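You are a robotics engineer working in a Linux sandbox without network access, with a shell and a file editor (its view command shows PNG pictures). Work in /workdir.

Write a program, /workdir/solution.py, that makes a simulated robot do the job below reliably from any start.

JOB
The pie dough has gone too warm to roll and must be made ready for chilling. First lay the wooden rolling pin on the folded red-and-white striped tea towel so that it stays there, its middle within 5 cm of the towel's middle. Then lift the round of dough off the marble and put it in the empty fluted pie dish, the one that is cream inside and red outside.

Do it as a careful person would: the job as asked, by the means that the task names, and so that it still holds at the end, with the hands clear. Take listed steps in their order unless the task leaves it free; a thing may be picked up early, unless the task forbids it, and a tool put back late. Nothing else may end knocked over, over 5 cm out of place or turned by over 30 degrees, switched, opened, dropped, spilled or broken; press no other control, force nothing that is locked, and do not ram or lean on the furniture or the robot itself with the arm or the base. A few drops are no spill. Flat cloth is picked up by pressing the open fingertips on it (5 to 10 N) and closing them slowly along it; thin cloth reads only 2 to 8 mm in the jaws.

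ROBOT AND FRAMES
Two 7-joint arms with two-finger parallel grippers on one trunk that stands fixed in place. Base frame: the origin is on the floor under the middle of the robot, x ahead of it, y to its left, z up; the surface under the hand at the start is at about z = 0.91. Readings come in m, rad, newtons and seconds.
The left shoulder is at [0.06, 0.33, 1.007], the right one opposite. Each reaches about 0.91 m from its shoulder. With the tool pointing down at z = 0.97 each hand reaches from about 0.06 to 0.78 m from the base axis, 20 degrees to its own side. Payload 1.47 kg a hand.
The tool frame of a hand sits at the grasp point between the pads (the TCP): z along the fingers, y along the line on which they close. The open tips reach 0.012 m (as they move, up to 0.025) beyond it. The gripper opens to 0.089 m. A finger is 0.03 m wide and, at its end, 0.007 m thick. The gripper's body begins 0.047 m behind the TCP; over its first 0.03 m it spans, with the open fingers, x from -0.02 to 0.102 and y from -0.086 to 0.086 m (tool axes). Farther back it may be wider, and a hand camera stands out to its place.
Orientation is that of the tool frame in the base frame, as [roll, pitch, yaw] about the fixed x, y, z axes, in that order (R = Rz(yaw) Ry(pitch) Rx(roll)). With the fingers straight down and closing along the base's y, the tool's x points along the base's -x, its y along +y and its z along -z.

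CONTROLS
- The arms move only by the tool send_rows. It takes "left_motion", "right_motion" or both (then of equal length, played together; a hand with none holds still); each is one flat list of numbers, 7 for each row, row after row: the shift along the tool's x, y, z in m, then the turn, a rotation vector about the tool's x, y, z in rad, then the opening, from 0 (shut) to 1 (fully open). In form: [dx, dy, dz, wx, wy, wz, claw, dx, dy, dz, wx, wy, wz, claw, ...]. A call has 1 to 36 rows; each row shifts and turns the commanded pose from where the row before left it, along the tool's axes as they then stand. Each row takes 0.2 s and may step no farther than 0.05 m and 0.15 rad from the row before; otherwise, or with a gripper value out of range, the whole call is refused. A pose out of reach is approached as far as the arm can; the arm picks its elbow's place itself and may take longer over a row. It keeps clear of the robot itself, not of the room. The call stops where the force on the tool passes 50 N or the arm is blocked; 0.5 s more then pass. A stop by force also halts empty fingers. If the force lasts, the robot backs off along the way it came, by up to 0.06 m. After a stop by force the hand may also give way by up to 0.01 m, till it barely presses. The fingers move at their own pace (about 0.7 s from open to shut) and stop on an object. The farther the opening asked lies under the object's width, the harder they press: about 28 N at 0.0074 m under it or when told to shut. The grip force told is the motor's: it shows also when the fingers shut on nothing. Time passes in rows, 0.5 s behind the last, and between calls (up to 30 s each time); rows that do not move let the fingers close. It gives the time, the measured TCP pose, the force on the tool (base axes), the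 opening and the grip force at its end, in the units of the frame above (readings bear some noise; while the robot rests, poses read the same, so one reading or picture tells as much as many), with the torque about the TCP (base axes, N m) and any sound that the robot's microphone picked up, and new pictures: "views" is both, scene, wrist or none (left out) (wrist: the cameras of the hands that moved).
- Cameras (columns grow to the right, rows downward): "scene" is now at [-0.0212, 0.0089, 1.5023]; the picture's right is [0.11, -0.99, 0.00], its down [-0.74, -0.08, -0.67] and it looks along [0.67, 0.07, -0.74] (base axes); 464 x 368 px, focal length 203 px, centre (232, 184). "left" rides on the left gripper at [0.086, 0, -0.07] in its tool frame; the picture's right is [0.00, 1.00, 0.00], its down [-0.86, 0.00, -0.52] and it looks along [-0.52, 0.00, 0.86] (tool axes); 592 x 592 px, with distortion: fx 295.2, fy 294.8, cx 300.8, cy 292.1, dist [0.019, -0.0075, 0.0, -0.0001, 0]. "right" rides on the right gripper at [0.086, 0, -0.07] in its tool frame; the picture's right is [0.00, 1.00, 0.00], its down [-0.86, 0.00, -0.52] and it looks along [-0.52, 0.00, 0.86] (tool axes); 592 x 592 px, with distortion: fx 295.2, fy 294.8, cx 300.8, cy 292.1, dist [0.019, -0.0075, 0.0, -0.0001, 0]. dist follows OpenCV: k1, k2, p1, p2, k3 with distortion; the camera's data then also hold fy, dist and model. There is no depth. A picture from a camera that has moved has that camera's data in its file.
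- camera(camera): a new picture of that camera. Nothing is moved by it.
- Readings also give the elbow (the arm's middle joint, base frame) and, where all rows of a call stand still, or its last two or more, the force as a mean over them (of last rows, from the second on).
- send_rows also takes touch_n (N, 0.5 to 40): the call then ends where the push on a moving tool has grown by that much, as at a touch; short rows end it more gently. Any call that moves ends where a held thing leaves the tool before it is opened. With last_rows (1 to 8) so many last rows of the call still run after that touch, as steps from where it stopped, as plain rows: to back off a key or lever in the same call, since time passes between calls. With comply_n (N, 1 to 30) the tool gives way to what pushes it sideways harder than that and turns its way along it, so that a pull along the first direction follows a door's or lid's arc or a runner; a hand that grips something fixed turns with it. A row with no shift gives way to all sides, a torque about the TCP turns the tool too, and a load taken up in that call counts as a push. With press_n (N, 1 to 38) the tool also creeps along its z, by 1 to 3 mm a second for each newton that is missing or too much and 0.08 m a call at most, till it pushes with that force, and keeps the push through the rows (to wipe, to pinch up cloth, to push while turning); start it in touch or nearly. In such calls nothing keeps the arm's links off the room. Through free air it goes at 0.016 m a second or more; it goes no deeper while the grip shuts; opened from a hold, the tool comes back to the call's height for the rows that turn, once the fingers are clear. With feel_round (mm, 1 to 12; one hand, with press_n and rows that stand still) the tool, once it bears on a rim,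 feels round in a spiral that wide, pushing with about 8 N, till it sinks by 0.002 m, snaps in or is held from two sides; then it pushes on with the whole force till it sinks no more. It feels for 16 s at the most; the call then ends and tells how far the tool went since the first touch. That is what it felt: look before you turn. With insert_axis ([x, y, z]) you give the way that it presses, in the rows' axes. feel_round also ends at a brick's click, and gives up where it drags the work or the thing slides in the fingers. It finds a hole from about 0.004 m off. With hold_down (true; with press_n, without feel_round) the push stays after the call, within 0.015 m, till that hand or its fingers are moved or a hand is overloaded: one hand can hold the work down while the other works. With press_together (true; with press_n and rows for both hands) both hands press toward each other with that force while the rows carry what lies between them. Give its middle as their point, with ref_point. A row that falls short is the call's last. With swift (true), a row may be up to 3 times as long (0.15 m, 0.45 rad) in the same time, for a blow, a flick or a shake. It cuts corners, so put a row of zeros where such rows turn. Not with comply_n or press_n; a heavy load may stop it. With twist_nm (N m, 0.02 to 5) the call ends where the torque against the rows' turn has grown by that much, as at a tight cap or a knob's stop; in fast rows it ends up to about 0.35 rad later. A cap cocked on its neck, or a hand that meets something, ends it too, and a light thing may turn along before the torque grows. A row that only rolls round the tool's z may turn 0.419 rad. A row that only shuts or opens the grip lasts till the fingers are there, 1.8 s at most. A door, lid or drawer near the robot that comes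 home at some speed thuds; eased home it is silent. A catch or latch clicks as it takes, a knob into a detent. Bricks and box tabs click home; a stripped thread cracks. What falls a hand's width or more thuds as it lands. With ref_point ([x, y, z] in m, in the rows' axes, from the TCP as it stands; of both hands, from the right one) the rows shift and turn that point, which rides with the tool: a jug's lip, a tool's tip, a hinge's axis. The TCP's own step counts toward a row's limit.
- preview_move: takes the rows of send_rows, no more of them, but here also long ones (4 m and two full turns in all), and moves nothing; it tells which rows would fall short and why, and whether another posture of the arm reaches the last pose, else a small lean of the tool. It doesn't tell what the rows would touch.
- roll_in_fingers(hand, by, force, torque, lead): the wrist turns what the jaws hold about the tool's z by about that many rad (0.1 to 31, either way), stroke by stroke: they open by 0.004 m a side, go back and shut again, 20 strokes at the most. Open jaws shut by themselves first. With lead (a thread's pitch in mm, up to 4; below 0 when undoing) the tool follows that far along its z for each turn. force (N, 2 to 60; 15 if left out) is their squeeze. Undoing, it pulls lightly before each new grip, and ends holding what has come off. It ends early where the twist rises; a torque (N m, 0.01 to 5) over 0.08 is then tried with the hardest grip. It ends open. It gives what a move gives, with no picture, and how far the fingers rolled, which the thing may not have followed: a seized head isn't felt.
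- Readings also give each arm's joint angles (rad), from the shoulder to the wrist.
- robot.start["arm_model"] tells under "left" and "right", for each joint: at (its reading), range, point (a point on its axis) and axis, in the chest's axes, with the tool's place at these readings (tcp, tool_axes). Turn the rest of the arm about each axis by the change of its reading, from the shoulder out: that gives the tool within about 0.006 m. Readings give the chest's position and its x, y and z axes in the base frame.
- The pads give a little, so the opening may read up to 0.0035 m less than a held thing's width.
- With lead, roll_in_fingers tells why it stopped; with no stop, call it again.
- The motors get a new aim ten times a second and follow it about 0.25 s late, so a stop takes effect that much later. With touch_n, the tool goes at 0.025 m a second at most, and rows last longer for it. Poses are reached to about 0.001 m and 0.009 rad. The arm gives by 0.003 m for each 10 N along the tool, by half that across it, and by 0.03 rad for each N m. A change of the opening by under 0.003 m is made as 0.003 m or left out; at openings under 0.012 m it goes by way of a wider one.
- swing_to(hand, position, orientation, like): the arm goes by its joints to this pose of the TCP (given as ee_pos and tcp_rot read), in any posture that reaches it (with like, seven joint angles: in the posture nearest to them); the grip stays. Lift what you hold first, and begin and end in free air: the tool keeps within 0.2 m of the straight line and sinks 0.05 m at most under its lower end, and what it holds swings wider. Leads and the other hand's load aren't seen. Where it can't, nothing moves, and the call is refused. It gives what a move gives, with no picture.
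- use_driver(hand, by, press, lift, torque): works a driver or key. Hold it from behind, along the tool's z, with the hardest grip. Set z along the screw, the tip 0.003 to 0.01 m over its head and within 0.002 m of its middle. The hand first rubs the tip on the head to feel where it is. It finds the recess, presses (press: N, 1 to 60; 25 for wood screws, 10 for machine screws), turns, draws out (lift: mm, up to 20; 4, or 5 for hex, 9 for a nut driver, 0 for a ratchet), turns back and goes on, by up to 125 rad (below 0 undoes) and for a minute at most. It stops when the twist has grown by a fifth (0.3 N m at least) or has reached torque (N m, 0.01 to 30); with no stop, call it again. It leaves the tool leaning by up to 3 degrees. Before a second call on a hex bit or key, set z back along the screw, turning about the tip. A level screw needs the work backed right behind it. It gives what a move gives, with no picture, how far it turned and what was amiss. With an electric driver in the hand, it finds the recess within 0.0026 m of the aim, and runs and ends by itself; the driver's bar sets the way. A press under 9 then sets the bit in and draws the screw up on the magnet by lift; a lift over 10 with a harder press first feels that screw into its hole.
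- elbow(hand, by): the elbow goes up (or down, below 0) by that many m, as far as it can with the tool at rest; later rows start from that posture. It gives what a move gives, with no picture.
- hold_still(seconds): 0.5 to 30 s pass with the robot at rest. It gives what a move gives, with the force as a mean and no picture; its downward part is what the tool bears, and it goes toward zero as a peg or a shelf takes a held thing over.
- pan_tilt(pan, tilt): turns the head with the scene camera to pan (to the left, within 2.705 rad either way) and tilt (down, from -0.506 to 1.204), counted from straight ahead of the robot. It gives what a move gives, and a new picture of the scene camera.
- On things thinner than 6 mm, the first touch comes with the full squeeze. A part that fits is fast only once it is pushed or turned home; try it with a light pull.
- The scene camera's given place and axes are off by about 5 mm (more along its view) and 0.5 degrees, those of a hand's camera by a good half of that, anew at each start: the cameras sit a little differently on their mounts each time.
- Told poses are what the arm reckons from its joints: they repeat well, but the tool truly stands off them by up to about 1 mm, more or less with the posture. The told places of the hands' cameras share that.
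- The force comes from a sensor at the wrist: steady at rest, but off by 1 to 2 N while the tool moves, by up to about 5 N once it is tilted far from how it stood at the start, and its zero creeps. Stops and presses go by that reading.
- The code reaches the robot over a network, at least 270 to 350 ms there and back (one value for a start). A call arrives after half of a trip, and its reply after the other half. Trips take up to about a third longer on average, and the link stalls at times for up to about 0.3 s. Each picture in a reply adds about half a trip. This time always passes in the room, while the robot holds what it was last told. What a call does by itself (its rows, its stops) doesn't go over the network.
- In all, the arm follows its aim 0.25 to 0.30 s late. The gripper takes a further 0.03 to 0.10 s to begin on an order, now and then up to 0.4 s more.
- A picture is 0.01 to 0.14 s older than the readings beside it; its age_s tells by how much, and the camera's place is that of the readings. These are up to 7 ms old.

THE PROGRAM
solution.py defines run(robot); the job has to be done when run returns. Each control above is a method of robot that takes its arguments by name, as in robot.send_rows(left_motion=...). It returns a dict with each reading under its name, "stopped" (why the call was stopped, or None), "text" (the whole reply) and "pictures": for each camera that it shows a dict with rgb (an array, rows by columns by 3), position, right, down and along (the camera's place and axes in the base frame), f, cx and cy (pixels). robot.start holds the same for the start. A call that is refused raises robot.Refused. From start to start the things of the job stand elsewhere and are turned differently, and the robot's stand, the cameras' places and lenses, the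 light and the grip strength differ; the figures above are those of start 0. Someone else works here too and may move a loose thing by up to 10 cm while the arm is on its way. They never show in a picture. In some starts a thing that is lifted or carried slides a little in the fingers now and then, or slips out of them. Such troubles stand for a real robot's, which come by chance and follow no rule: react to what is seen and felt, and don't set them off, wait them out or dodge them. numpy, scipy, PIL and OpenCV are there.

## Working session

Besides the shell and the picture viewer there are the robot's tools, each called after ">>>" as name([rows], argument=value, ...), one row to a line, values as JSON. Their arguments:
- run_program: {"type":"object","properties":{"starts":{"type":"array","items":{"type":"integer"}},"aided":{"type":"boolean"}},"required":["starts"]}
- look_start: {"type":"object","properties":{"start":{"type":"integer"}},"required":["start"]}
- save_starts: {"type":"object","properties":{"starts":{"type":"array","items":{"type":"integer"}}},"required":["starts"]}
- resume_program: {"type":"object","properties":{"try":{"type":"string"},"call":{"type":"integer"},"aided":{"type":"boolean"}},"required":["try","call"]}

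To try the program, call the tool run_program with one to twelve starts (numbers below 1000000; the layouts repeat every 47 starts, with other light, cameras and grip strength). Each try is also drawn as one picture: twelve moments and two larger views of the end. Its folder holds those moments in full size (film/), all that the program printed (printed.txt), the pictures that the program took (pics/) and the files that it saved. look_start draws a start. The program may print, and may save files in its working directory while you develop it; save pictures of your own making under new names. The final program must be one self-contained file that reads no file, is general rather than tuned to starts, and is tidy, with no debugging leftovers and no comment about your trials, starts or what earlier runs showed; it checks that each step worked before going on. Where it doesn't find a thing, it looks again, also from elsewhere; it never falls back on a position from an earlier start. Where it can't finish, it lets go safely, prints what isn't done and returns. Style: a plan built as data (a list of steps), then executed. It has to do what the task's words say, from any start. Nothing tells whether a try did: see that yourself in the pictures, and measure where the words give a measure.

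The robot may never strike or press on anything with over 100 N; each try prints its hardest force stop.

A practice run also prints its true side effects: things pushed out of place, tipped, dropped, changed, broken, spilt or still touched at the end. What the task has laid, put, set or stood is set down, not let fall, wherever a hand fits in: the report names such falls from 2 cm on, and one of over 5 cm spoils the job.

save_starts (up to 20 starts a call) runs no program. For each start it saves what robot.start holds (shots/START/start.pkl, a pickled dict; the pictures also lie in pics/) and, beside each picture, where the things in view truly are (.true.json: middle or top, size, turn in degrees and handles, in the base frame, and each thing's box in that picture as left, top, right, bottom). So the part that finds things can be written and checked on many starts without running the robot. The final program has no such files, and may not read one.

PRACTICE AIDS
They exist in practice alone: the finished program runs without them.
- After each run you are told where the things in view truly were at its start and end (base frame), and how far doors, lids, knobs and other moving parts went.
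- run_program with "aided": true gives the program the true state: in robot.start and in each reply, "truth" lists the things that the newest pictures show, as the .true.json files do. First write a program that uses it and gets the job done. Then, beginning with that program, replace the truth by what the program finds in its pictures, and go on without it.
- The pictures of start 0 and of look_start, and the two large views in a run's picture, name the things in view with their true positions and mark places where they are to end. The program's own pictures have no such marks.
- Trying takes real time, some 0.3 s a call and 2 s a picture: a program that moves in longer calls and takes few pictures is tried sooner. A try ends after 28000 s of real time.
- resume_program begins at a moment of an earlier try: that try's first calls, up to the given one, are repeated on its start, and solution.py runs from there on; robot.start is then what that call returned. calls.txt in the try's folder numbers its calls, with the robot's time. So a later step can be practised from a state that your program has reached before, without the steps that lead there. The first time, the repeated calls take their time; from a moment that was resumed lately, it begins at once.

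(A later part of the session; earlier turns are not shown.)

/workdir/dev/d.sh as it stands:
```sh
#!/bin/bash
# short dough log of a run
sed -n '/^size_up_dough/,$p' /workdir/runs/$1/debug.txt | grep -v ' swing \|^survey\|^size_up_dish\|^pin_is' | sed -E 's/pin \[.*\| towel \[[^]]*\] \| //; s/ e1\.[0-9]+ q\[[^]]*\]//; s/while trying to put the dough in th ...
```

>>> run_program(starts=[59,64,47,48,51,58,61,63,65,66,67,71], aided=false)

```text
start 59: the program ran to its end; ended at 109 s after 49 calls; force stops 0; side effects: none; picture: runs/032_start59/film.png
truly, at the start (base frame, m): rolling pin middle [0.614, -0.181, 0.942], turned -91.0 degrees; folded tea towel middle [0.848, -0.321, 0.918], turned -18.0 degrees; pie dough middle [0.612, -0.129, 0.918]; pie dish middle [0.471, 0.336, 0.932], turned 90.0 degrees
truly, at the end (base frame, m): rolling pin middle [0.849, -0.316, 0.947], turned -162.0 degrees; folded tea towel middle [0.848, -0.321, 0.918], turned -18.0 degrees; pie dough middle [0.47, 0.34, 0.929]; pie dish middle [0.471, 0.336, 0.932], turned 90.0 degrees; pastry strip middle [0.436, 0.646, 0.916]; pastry strip middle [0.483, 0.646, 0.916]; front left hob knob middle [0.488, -0.678, 0.924], turned to 0.0 degrees (shut 0.0, open 180.0); pastry strip middle [0.527, 0.649, 0.916]; back left hob knob middle [0.488, -0.768, 0.924], turned to 0.0 degrees (shut 0.0, open 180.0); oven mode dial middle [0.324, -0.612, 0.817], turned to 0.0 degrees (shut 0.0, open 270.0); pastry strip middle [0.576, 0.646, 0.916]
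truly, parts that move: front left hob knob turns from 0 (shut) to 180 (open) degrees: 0 at the start, 0 to 0 on the way, 0 at the end; oven mode dial turns from 0 (shut) to 270 (open) degrees: 0 at the start, 0 to 0 on the way, 0 at the end; back left hob knob turns from 0 (shut) to 180 (open) degrees: 0 at the start, 0 to 0 on the way, 0 at the end; baking unit top drawer slides from 0 (shut) to 420 (open) mm: 0 at the start, 0 to 0 on the way, 0 at the end
Done.

start 64: the program ran to its end; ended at 111 s after 49 calls; force stops 0; side effects: none; picture: runs/032_start64/film.png
truly, at the start (base frame, m): rolling pin middle [0.614, -0.181, 0.942], turned -92.0 degrees; folded tea towel middle [0.867, -0.025, 0.918], turned 122.0 degrees; pie dough middle [0.612, -0.129, 0.918]; pie dish middle [0.493, 0.282, 0.932], turned -78.0 degrees; front left hob knob middle [0.488, -0.678, 0.924], turned to 0.0 degrees (shut 0.0, open 180.0); back left hob knob middle [0.488, -0.768, 0.924], turned to 0.0 degrees (shut 0.0, open 180.0); oven mode dial middle [0.324, -0.612, 0.817], turned to 0.0 degrees (shut 0.0, open 270.0); back right hob knob middle [0.488, -0.858, 0.924], turned to 0.0 degrees (shut 0.0, open 180.0)
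truly, at the end (base frame, m): rolling pin middle [0.865, -0.023, 0.947], turned -132.0 degrees; folded tea towel middle [0.867, -0.025, 0.918], turned 122.0 degrees; pie dough middle [0.491, 0.286, 0.929]; pie dish middle [0.493, 0.282, 0.932], turned -78.0 degrees; pastry strip middle [0.436, 0.646, 0.916]; pastry strip middle [0.483, 0.646, 0.916]; front left hob knob middle [0.488, -0.678, 0.924], turned to 0.0 degrees (shut 0.0, open 180.0); pastry strip middle [0.527, 0.649, 0.916]; back left hob knob middle [0.488, -0.768, 0.924], turned to 0.0 degrees (shut 0.0, open 180.0); oven mode dial middle [0.324, -0.612, 0.817], turned to 0.0 degrees (shut 0.0, open 270.0); pastry strip middle [0.576, 0.646, 0.916]
truly, parts that move: front left hob knob turns from 0 (shut) to 180 (open) degrees: 0 at the start, 0 to 0 on the way, 0 at the end; back left hob knob turns from 0 (shut) to 180 (open) degrees: 0 at the start, 0 to 0 on the way, 0 at the end; oven mode dial turns from 0 (shut) to 270 (open) degrees: 0 at the start, 0 to 0 on the way, 0 at the end; back right hob knob turns from 0 (shut) to 180 (open) degrees: 0 at the start, 0 to 0 on the way, 0 at the end; baking unit top drawer slides from 0 (shut) to 420 (open) mm: 0 at the start, 0 to 0 on the way, 0 at the end
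Done.

start 47: the program ran to its end; ended at 103 s after 49 calls; force stops 0; side effects: none; picture: runs/032_start47/film.png
truly, at the start (base frame, m): rolling pin middle [0.564, -0.131, 0.942], turned -91.0 degrees; folded tea towel middle [0.851, 0.094, 0.918], turned -27.0 degrees; pie dough middle [0.562, -0.079, 0.918]; pie dish middle [0.396, 0.3, 0.932], turned -94.0 degrees; front left hob knob middle [0.438, -0.628, 0.924], turned to 0.0 degrees (shut 0.0, open 180.0); oven mode dial middle [0.274, -0.562, 0.817], turned to 0.0 degrees (shut 0.0, open 270.0)
truly, at the end (base frame, m): rolling pin middle [0.847, 0.092, 0.947], turned -36.0 degrees; folded tea towel middle [0.851, 0.094, 0.918], turned -27.0 degrees; pie dough middle [0.395, 0.299, 0.93]; pie dish middle [0.396, 0.3, 0.932], turned -94.0 degrees; front left hob knob middle [0.438, -0.628, 0.924], turned to 0.0 degrees (shut 0.0, open 180.0); pastry strip middle [0.386, 0.696, 0.916]; pastry strip middle [0.433, 0.696, 0.916]; back left hob knob middle [0.438, -0.718, 0.924], turned to 0.0 degrees (shut 0.0, open 180.0); pastry strip middle [0.477, 0.699, 0.916]; pastry strip middle [0.526, 0.696, 0.916]; oven mode dial middle [0.274, -0.562, 0.817], turned to 0.0 degrees (shut 0.0, open 270.0); back right hob knob middle [0.438, -0.808, 0.924], turned to 0.0 degrees (shut 0.0, open 180.0); baking sheet middle [0.55, 0.698, 0.919], turned 0.0 degrees
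truly, parts that move: front left hob knob turns from 0 (shut) to 180 (open) degrees: 0 at the start, 0 to 0 on the way, 0 at the end; oven mode dial turns from 0 (shut) to 270 (open) degrees: 0 at the start, 0 to 0 on the way, 0 at the end; back left hob knob turns from 0 (shut) to 180 (open) degrees: 0 at the start, 0 to 0 on the way, 0 at the end; back right hob knob turns from 0 (shut) to 180 (open) degrees: 0 at the start, 0 to 0 on the way, 0 at the end; baking unit top drawer slides from 0 (shut) to 420 (open) mm: 0 at the start, 0 to 0 on the way, 0 at the end
Done.

start 48: the program ran to its end; ended at 114 s after 51 calls; force stops 0; side effects: none; picture: runs/032_start48/film.png
truly, at the start (base frame, m): rolling pin middle [0.614, -0.331, 0.942], turned -92.0 degrees; folded tea towel middle [0.935, -0.269, 0.918], turned 28.0 degrees; pie dough middle [0.612, -0.279, 0.918]; pie dish middle [0.536, 0.102, 0.932], turned 172.0 degrees
truly, at the end (base frame, m): rolling pin middle [0.936, -0.267, 0.947], turned -151.0 degrees; folded tea towel middle [0.935, -0.269, 0.918], turned 28.0 degrees; pie dough middle [0.536, 0.1, 0.93]; pie dish middle [0.536, 0.102, 0.932], turned 172.0 degrees; pastry strip middle [0.436, 0.496, 0.916]; pastry strip middle [0.483, 0.496, 0.916]; pastry strip middle [0.527, 0.499, 0.916]; pastry strip middle [0.576, 0.496, 0.916]
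truly, parts that move: baking unit top drawer slides from 0 (shut) to 420 (open) mm: 0 at the start, 0 to 0 on the way, 0 at the end; baking unit middle drawer slides from 0 (shut) to 420 (open) mm: 0 at the start, 0 to 0 on the way, 0 at the end
Done.

start 51: the program ran to its end; ended at 114 s after 51 calls; force stops 0; side effects: none; picture: runs/032_start51/film.png
truly, at the start (base frame, m): rolling pin middle [0.614, -0.181, 0.942], turned -92.0 degrees; folded tea towel middle [0.855, -0.3, 0.918], turned -117.0 degrees; pie dough middle [0.612, -0.129, 0.918]; pie dish middle [0.529, 0.252, 0.932], turned -90.0 degrees
truly, at the end (base frame, m): rolling pin middle [0.85, -0.298, 0.947], turned -162.0 degrees; folded tea towel middle [0.855, -0.3, 0.918], turned -117.0 degrees; pie dough middle [0.523, 0.25, 0.929]; pie dish middle [0.529, 0.252, 0.932], turned -90.0 degrees; pastry strip middle [0.436, 0.646, 0.916]; pastry strip middle [0.483, 0.646, 0.916]; front left hob knob middle [0.488, -0.678, 0.924], turned to 0.0 degrees (shut 0.0, open 180.0); pastry strip middle [0.527, 0.649, 0.916]; back left hob knob middle [0.488, -0.768, 0.924], turned to 0.0 degrees (shut 0.0, open 180.0); oven mode dial middle [0.324, -0.612, 0.817], turned to 0.0 degrees (shut 0.0, open 270.0); pastry strip middle [0.576, 0.646, 0.916]
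truly, parts that move: front left hob knob turns from 0 (shut) to 180 (open) degrees: 0 at the start, 0 to 0 on the way, 0 at the end; back left hob knob turns from 0 (shut) to 180 (open) degrees: 0 at the start, 0 to 0 on the way, 0 at the end; oven mode dial turns from 0 (shut) to 270 (open) degrees: 0 at the start, 0 to 0 on the way, 0 at the end; baking unit top drawer slides from 0 (shut) to 420 (open) mm: 0 at the start, 0 to 0 on the way, 0 at the end; baking unit middle drawer slides from 0 (shut) to 420 (open) mm: 0 at the start, 0 to 0 on the way, 0 at the end
Done.

start 58: the program ran to its end; ended at 109 s after 49 calls; force stops 0; side effects: none; picture: runs/032_start58/film.png
truly, at the start (base frame, m): rolling pin middle [0.664, -0.081, 0.942], turned -92.0 degrees; folded tea towel middle [0.889, 0.128, 0.918], turned 66.0 degrees; pie dough middle [0.662, -0.029, 0.918]; pie dish middle [0.54, 0.375, 0.932], turned 64.0 degrees
truly, at the end (base frame, m): rolling pin middle [0.888, 0.128, 0.947], turned -47.0 degrees; folded tea towel middle [0.889, 0.128, 0.918], turned 66.0 degrees; pie dough middle [0.538, 0.376, 0.93]; pie dish middle [0.54, 0.375, 0.932], turned 64.0 degrees; front left hob knob middle [0.538, -0.578, 0.924], turned to 0.0 degrees (shut 0.0, open 180.0); back left hob knob middle [0.538, -0.668, 0.924], turned to 0.0 degrees (shut 0.0, open 180.0); pastry strip middle [0.486, 0.746, 0.916]; oven mode dial middle [0.374, -0.512, 0.817], turned to 0.0 degrees (shut 0.0, open 270.0)
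truly, parts that move: front left hob knob turns from 0 (shut) to 180 (open) degrees: 0 at the start, 0 to 0 on the way, 0 at the end; back left hob knob turns from 0 (shut) to 180 (open) degrees: 0 at the start, 0 to 0 on the way, 0 at the end; oven mode dial turns from 0 (shut) to 270 (open) degrees: 0 at the start, 0 to 0 on the way, 0 at the end; baking unit top drawer slides from 0 (shut) to 420 (open) mm: 0 at the start, 0 to 0 on the way, 0 at the end
Done.

start 61: the program ran to its end; ended at 113 s after 49 calls; force stops 0; side effects: none; picture: runs/032_start61/film.png
truly, at the start (base frame, m): rolling pin middle [0.614, -0.131, 0.942], turned -92.0 degrees; folded tea towel middle [0.885, 0.063, 0.918], turned 15.0 degrees; pie dough middle [0.612, -0.079, 0.918]; pie dish middle [0.53, 0.27, 0.932], turned -90.0 degrees; front left hob knob middle [0.488, -0.628, 0.924], turned to 0.0 degrees (shut 0.0, open 180.0); back left hob knob middle [0.488, -0.718, 0.924], turned to 0.0 degrees (shut 0.0, open 180.0); back right hob knob middle [0.488, -0.808, 0.924], turned to 0.0 degrees (shut 0.0, open 180.0); oven mode dial middle [0.324, -0.562, 0.817], turned to 0.0 degrees (shut 0.0, open 270.0); front right hob knob middle [0.488, -0.898, 0.924], turned to 0.0 degrees (shut 0.0, open 180.0); hob grate middle [0.723, -0.584, 0.931], turned -90.0 degrees
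truly, at the end (base frame, m): rolling pin middle [0.88, 0.062, 0.947], turned -46.0 degrees; folded tea towel middle [0.885, 0.063, 0.918], turned 15.0 degrees; pie dough middle [0.531, 0.268, 0.93]; pie dish middle [0.53, 0.27, 0.932], turned -90.0 degrees; front left hob knob middle [0.488, -0.628, 0.924], turned to 0.0 degrees (shut 0.0, open 180.0); pastry strip middle [0.436, 0.696, 0.916]; pastry strip middle [0.483, 0.696, 0.916]; back left hob knob middle [0.488, -0.718, 0.924], turned to 0.0 degrees (shut 0.0, open 180.0); pastry strip middle [0.527, 0.699, 0.916]; oven mode dial middle [0.324, -0.562, 0.817], turned to 0.0 degrees (shut 0.0, open 270.0)
truly, parts that move: front left hob knob turns from 0 (shut) to 180 (open) degrees: 0 at the start, 0 to 0 on the way, 0 at the end; back left hob knob turns from 0 (shut) to 180 (open) degrees: 0 at the start, 0 to 0 on the way, 0 at the end; back right hob knob turns from 0 (shut) to 180 (open) degrees: 0 at the start, 0 to 0 on the way, 0 at the end; oven mode dial turns from 0 (shut) to 270 (open) degrees: 0 at the start, 0 to 0 on the way, 0 at the end; front right hob knob turns from 0 (shut) to 180 (open) degrees: 0 at the start, 0 to 0 on the way, 0 at the end; baking unit top drawer slides from 0 (shut) to 420 (open) mm: 0 at the start, 0 to 0 on the way, 0 at the end
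Done.

start 63: the program ran to its end; ended at 106 s after 49 calls; force stops 0; side effects: none; picture: runs/032_start63/film.png
truly, at the start (base frame, m): rolling pin middle [0.664, -0.131, 0.942], turned -92.0 degrees; folded tea towel middle [0.836, 0.021, 0.918], turned -10.0 degrees; pie dough middle [0.662, -0.079, 0.918]; pie dish middle [0.564, 0.377, 0.932], turned 178.0 degrees
truly, at the end (base frame, m): rolling pin middle [0.838, 0.018, 0.947], turned -57.0 degrees; folded tea towel middle [0.836, 0.021, 0.918], turned -10.0 degrees; pie dough middle [0.534, 0.362, 0.93]; pie dish middle [0.564, 0.377, 0.932], turned 178.0 degrees; pastry strip middle [0.486, 0.696, 0.916]; front left hob knob middle [0.538, -0.628, 0.924], turned to 0.0 degrees (shut 0.0, open 180.0); pastry strip middle [0.533, 0.696, 0.916]; back left hob knob middle [0.538, -0.718, 0.924], turned to 0.0 degrees (shut 0.0, open 180.0); oven mode dial middle [0.374, -0.562, 0.817], turned to 0.0 degrees (shut 0.0, open 270.0)
truly, parts that move: front left hob knob turns from 0 (shut) to 180 (open) degrees: 0 at the start, 0 to 0 on the way, 0 at the end; oven mode dial turns from 0 (shut) to 270 (open) degrees: 0 at the start, 0 to 0 on the way, 0 at the end; back left hob knob turns from 0 (shut) to 180 (open) degrees: 0 at the start, 0 to 0 on the way, 0 at the end; baking unit top drawer slides from 0 (shut) to 420 (open) mm: 0 at the start, 0 to 0 on the way, 0 at the end
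Done.

start 65: the program ran to its end; ended at 105 s after 49 calls; force stops 0; side effects: none; picture: runs/032_start65/film.png
truly, at the start (base frame, m): rolling pin middle [0.614, -0.131, 0.942], turned -92.0 degrees; folded tea towel middle [0.886, -0.284, 0.918], turned -71.0 degrees; pie dough middle [0.612, -0.079, 0.918]; pie dish middle [0.512, 0.3, 0.932], turned 19.0 degrees
truly, at the end (base frame, m): rolling pin middle [0.888, -0.284, 0.947], turned -167.0 degrees; folded tea towel middle [0.886, -0.284, 0.918], turned -71.0 degrees; pie dough middle [0.512, 0.298, 0.93]; pie dish middle [0.512, 0.3, 0.932], turned 19.0 degrees; front left hob knob middle [0.488, -0.628, 0.924], turned to 0.0 degrees (shut 0.0, open 180.0); pastry strip middle [0.436, 0.696, 0.916]; pastry strip middle [0.483, 0.696, 0.916]; back left hob knob middle [0.488, -0.718, 0.924], turned to 0.0 degrees (shut 0.0, open 180.0); pastry strip middle [0.527, 0.699, 0.916]; oven mode dial middle [0.324, -0.562, 0.817], turned to 0.0 degrees (shut 0.0, open 270.0)
truly, parts that move: front left hob knob turns from 0 (shut) to 180 (open) degrees: 0 at the start, 0 to 0 on the way, 0 at the end; back left hob knob turns from 0 (shut) to 180 (open) degrees: 0 at the start, 0 to 0 on the way, 0 at the end; oven mode dial turns from 0 (shut) to 270 (open) degrees: 0 at the start, 0 to 0 on the way, 0 at the end; baking unit top drawer slides from 0 (shut) to 420 (open) mm: 0 at the start, 0 to 0 on the way, 0 at the end
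Done.

start 66: the program ran to its end; ended at 109 s after 51 calls; force stops 0; side effects: none; picture: runs/032_start66/film.png
truly, at the start (base frame, m): rolling pin middle [0.514, -0.231, 0.942], turned -92.0 degrees; folded tea towel middle [0.75, -0.061, 0.918], turned 60.0 degrees; pie dough middle [0.512, -0.179, 0.918]; pie dish middle [0.43, 0.17, 0.932], turned -90.0 degrees
truly, at the end (base frame, m): rolling pin middle [0.757, -0.055, 0.947], turned -56.0 degrees; folded tea towel middle [0.751, -0.062, 0.918], turned 60.0 degrees; pie dough middle [0.428, 0.169, 0.929]; pie dish middle [0.43, 0.17, 0.932], turned -90.0 degrees; pastry strip middle [0.336, 0.596, 0.916]; pastry strip middle [0.383, 0.596, 0.916]; pastry strip middle [0.427, 0.599, 0.916]; pastry strip middle [0.476, 0.596, 0.916]; front left hob knob middle [0.388, -0.728, 0.924], turned to 0.0 degrees (shut 0.0, open 180.0); baking sheet middle [0.5, 0.598, 0.919], turned 0.0 degrees; pastry strip middle [0.524, 0.593, 0.916]; back left hob knob middle [0.388, -0.818, 0.924], turned to 0.0 degrees (shut 0.0, open 180.0); pastry strip middle [0.576, 0.602, 0.916]
truly, parts that move: front left hob knob turns from 0 (shut) to 180 (open) degrees: 0 at the start, 0 to 0 on the way, 0 at the end; back left hob knob turns from 0 (shut) to 180 (open) degrees: 0 at the start, 0 to 0 on the way, 0 at the end; baking unit top drawer slides from 0 (shut) to 420 (open) mm: 0 at the start, 0 to 0 on the way, 0 at the end
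Done.

start 67: the program ran to its end; ended at 192 s after 92 calls; force stops 0; side effects: none; picture: runs/032_start67/film.png
truly, at the start (base frame, m): rolling pin middle [0.614, -0.081, 0.942], turned -91.0 degrees; folded tea towel middle [0.848, 0.032, 0.918], turned -42.0 degrees; pie dough middle [0.612, -0.029, 0.918]; pie dish middle [0.504, 0.409, 0.932], turned -176.0 degrees
truly, at the end (base frame, m): rolling pin middle [0.847, 0.038, 0.947], turned -127.0 degrees; folded tea towel middle [0.849, 0.032, 0.918], turned -42.0 degrees; pie dough middle [0.5, 0.409, 0.933]; pie dish middle [0.504, 0.409, 0.932], turned -176.0 degrees; front left hob knob middle [0.488, -0.578, 0.924], turned to 0.0 degrees (shut 0.0, open 180.0); back left hob knob middle [0.488, -0.668, 0.924], turned to 0.0 degrees (shut 0.0, open 180.0); pastry strip middle [0.436, 0.746, 0.916]; pastry strip middle [0.483, 0.746, 0.916]; back right hob knob middle [0.488, -0.758, 0.924], turned to 0.0 degrees (shut 0.0, open 180.0); oven mode dial middle [0.324, -0.512, 0.817], turned to 0.0 degrees (shut 0.0, open 270.0); pastry strip middle [0.527, 0.749, 0.916]
truly, parts that move: oven mode dial turns from 0 (shut) to 270 (open) degrees: 0 at the start, 0 to 0 on the way, 0 at the end; front left hob knob turns from 0 (shut) to 180 (open) degrees: 0 at the start, 0 to 0 on the way, 0 at the end; back left hob knob turns from 0 (shut) to 180 (open) degrees: 0 at the start, 0 to 0 on the way, 0 at the end; back right hob knob turns from 0 (shut) to 180 (open) degrees: 0 at the start, 0 to 0 on the way, 0 at the end; baking unit top drawer slides from 0 (shut) to 420 (open) mm: 0 at the start, 0 to 0 on the way, 0 at the end; baking unit middle drawer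 slides from 0 (shut) to 420 (open) mm: 0 at the start, 0 to 0 on the way, 0 at the end
Setback while trying to put the dough in the pie dish: stopped in row 5 (left hand): the held thing left the tool; the commanded pose is now the measured one.
Setback while trying to put the dough in the pie dish: it does not lie as it should.
Setback while trying to put the dough in the pie dish: the dough is not where it was.
Setback while trying to put the dough in the pie dish: the dough is not where it was.
Not done: put the dough in the pie dish; make sure that the pin has stayed on the towel.

start 71: the program ran to its end; ended at 123 s after 51 calls; force stops 0; side effects: none; picture: runs/032_start71/film.png
truly, at the start (base frame, m): rolling pin middle [0.664, -0.181, 0.942], turned -92.0 degrees; folded tea towel middle [0.931, -0.24, 0.918], turned 15.0 degrees; pie dough middle [0.662, -0.129, 0.918]; pie dish middle [0.57, 0.291, 0.932], turned 103.0 degrees
truly, at the end (base frame, m): rolling pin middle [0.93, -0.237, 0.947], turned -146.0 degrees; folded tea towel middle [0.931, -0.24, 0.918], turned 15.0 degrees; pie dough middle [0.571, 0.292, 0.93]; pie dish middle [0.57, 0.291, 0.932], turned 103.0 degrees; pastry strip middle [0.486, 0.646, 0.916]; pastry strip middle [0.533, 0.646, 0.916]; front left hob knob middle [0.538, -0.678, 0.924], turned to 0.0 degrees (shut 0.0, open 180.0); oven mode dial middle [0.374, -0.612, 0.817], turned to 0.0 degrees (shut 0.0, open 270.0); pastry strip middle [0.577, 0.649, 0.916]
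truly, parts that move: front left hob knob turns from 0 (shut) to 180 (open) degrees: 0 at the start, 0 to 0 on the way, 0 at the end; oven mode dial turns from 0 (shut) to 270 (open) degrees: 0 at the start, 0 to 0 on the way, 0 at the end; baking unit top drawer slides from 0 (shut) to 420 (open) mm: 0 at the start, 0 to 0 on the way, 0 at the end; baking unit middle drawer slides from 0 (shut) to 420 (open) mm: 0 at the start, 0 to 0 on the way, 0 at the end
Done.
```

```bash
cd /workdir && ls && ls runs/032_start67 runs/032_start67/pics && cat runs/032_start67/printed.txt && dev/d.sh 032_start67
```

```text
dev
pics
runs
shots
solution.py
src
start0
runs/032_start67:
calls.txt
debug.txt
film
film.png
log.json
pics
printed.txt
solution.py

runs/032_start67/pics:
000_left.json
000_left.png
000_right.json
000_right.png
000_scene.json
000_scene.png
004_scene.json
004_scene.png
005_scene.json
005_scene.png
006_scene.json
006_scene.png
007_scene.json
007_scene.png
009_left.json
009_left.png
013_right.json
013_right.png
016_right.json
016_right.png
024_right.json
024_right.png
032_left.json
032_left.png
035_scene.json
035_scene.png
036_scene.json
036_scene.png
038_left.json
038_left.png
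041_left.json
041_left.png
043_left.json
043_left.png
056_scene.json
056_scene.png
057_scene.json
057_scene.png
059_left.json
059_left.png
062_left.json
062_left.png
064_left.json
064_left.png
073_left.json
073_left.png
079_left.json
079_left.png
083_right.json
083_right.png
086_left.json
086_left.png
089_left.json
089_left.png
091_left.json
091_left.png
093_left.json
093_left.png
095_left.json
095_left.png
100_right.json
100_right.png
104_left.json
104_left.png
106_left.json
106_left.png
108_left.json
108_left.png
110_left.json
110_left.png
113_left.json
113_left.png
Setback while trying to put the dough in the pie dish: stopped in row 5 (left hand): the held thing left the tool; the commanded pose is now the measured one.
Setback while trying to put the dough in the pie dish: it does not lie as it should.
Setback while trying to put the dough in the pie dish: the dough is not where it was.
Setback while trying to put the dough in the pie dish: the dough is not where it was.
Not done: put the dough in the pie dish; make sure that the pin has stayed on the towel.
size_up_dough@32 [0.1s] dough [ 0.611 -0.027  0.928] | dish [0.502 0.41  0.918] | lead 0.03
   33 t 70.8 send_ l p[ 0.608 -0.025  1.027] F[-0.3  0.  -0.7] w0.0888 g0.0 
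   35 t 76.4 send_ l p[ 0.612 -0.028  0.936] F[-0.7  0.3  3.9] w0.0888 g0.6 
reach_for_dough@35 [0.1s] dough [ 0.611 -0.027  0.928] | dish [0.502 0.41  0.918] | pitch 0
   36 t 83.0 send_ l p[ 0.613 -0.028  0.942] F[-0.7  0.3  8.1] w0.0101 g19.5 
   37 t 85.8 hold_ l p[ 0.613 -0.028  0.942] F[-0.7  0.1  7.9] w0.0089 g14.4 
pinch_dough@37 [0.1s] dough [ 0.611 -0.027  0.928] | dish [0.502 0.41  0.918] | pitch 0
   38 t 88.3 send_ l p[ 0.612 -0.028  0.985] F[-0.4  0.1 -2.1] w0.0079 g12.2 
lift_dough@38 [0.0s] dough [ 0.611 -0.027  0.928] | dish [0.502 0.41  0.918] | pitch 0
   39 t 90.2 send_ l p[0.577 0.106 1.045] F[-0.1 -0.2  0. ] w0.0031 g0.0 stopped in row 5 (left hand): the held thing left the tool; the commanded pos
carry_dough@39 [0.0s] dough [ 0.611 -0.027  0.928] | dish [0.502 0.41  0.918] | pitch 0
Setback : stopped in row 5 (left hand): the held thing left the tool; the commanded pose is now the measured one.
   40 t 93.1 send_ l p[0.577 0.106 1.044] F[-0.1  0.2 -0.5] w0.0883 g0.0 
   41 t 94.6 send_ l p[0.577 0.106 1.105] F[ 0.1  0.  -0.3] w0.0883 g0.0 
dough_is_in_dish@44 [0.0s] dough [0.588 0.057 0.928] | dish [0.508 0.405 0.918] | pitch 0
size_up_dough@48 [0.1s] dough [0.585 0.064 0.928] | dish [0.501 0.409 0.918] | pitch 0
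   49 t107.5 send_ l p[0.585 0.065 1.03 ] F[ 0.1 -0.1 -0.8] w0.0883 g0.1 
   51 t113.1 send_ l p[0.586 0.064 0.931] F[ 0.1 -0.2 -0.5] w0.0883 g0.1 
reach_for_dough@51 [0.1s] dough [0.585 0.064 0.928] | dish [0.501 0.409 0.918] | pitch 0
   52 t122.6 send_ l p[0.586 0.062 0.936] F[-2.6  0.2  7.1] w0.0096 g19.2 
   53 t125.4 hold_ l p[0.586 0.062 0.936] F[-2.6  0.1  6.8] w0.0096 g15.3 
pinch_dough@53 [0.0s] dough [0.585 0.064 0.928] | dish [0.501 0.409 0.918] | pitch 0
   54 t127.9 send_ l p[0.585 0.064 0.98 ] F[-0.4  0.  -2.1] w0.0084 g14.5 
lift_dough@54 [0.0s] dough [0.585 0.064 0.928] | dish [0.501 0.409 0.918] | pitch 0
   55 t131.0 send_ l p[0.502 0.409 1.047] F[-0.5  0.5 -2.6] w0.0079 g13.4 
carry_dough@56 [0.1s] dough [0.585 0.064 0.928] | dish [0.501 0.409 0.918] | pitch 0
   57 t133.5 send_ l p[0.501 0.409 0.959] F[-0.5  0.2 -1.1] w0.0079 g13.1 
   58 t136.4 send_ l p[0.501 0.409 0.959] F[-0.3  0.1 -0.1] w0.0888 g0.0 
   59 t138.3 send_ l p[0.501 0.41  1.08 ] F[-0.1  0.1 -0.7] w0.0888 g0.0 
set_dough_down@59 [0.0s] dough [0.501 0.409 0.959] | dish [0.501 0.409 0.918] | pitch 0
dough_is_in_dish@61 [0.1s] dough [0.497 0.465 0.928] | dish [0.503 0.409 0.918] | pitch 0
Setback : it does not lie as it should.
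dough_is_in_dish@69 [0.1s] dough [0.497 0.466 0.928] | dish [0.503 0.409 0.918] | pitch 0
size_up_dough@73 [0.1s] dough [0.498 0.462 0.928] | dish [0.503 0.409 0.918] | pitch 0
   74 t162.7 send_ l p[0.497 0.461 1.028] F[-0.3  0.   0.3] w0.0888 g0.0 
reach_for_dough@75 [0.1s] dough [0.498 0.462 0.928] | dish [0.503 0.409 0.918] | pitch 0
Setback : the dough is not where it was.
   76 t164.8 send_ l p[0.497 0.462 1.088] F[-0.4 -0.1 -0.2] w0.0888 g0.1 
dough_is_in_dish@84 [0.1s] dough [0.497 0.467 0.928] | dish [0.504 0.408 0.918] | pitch 0
size_up_dough@88 [0.1s] dough [0.498 0.461 0.928] | dish [0.503 0.409 0.918] | pitch 0
   89 t186.7 send_ l p[0.499 0.461 1.029] F[ 0.  -0.1 -0.6] w0.0888 g0.1 
reach_for_dough@90 [0.1s] dough [0.498 0.461 0.928] | dish [0.503 0.409 0.918] | pitch 0
Setback : the dough is not where it was.
   91 t188.7 send_ l p[0.498 0.46  1.089] F[ 0.   0.3 -0.1] w0.0888 g0.0 
Not done: put the dough in the pie dish; make sure that the pin has stayed on the towel.
```

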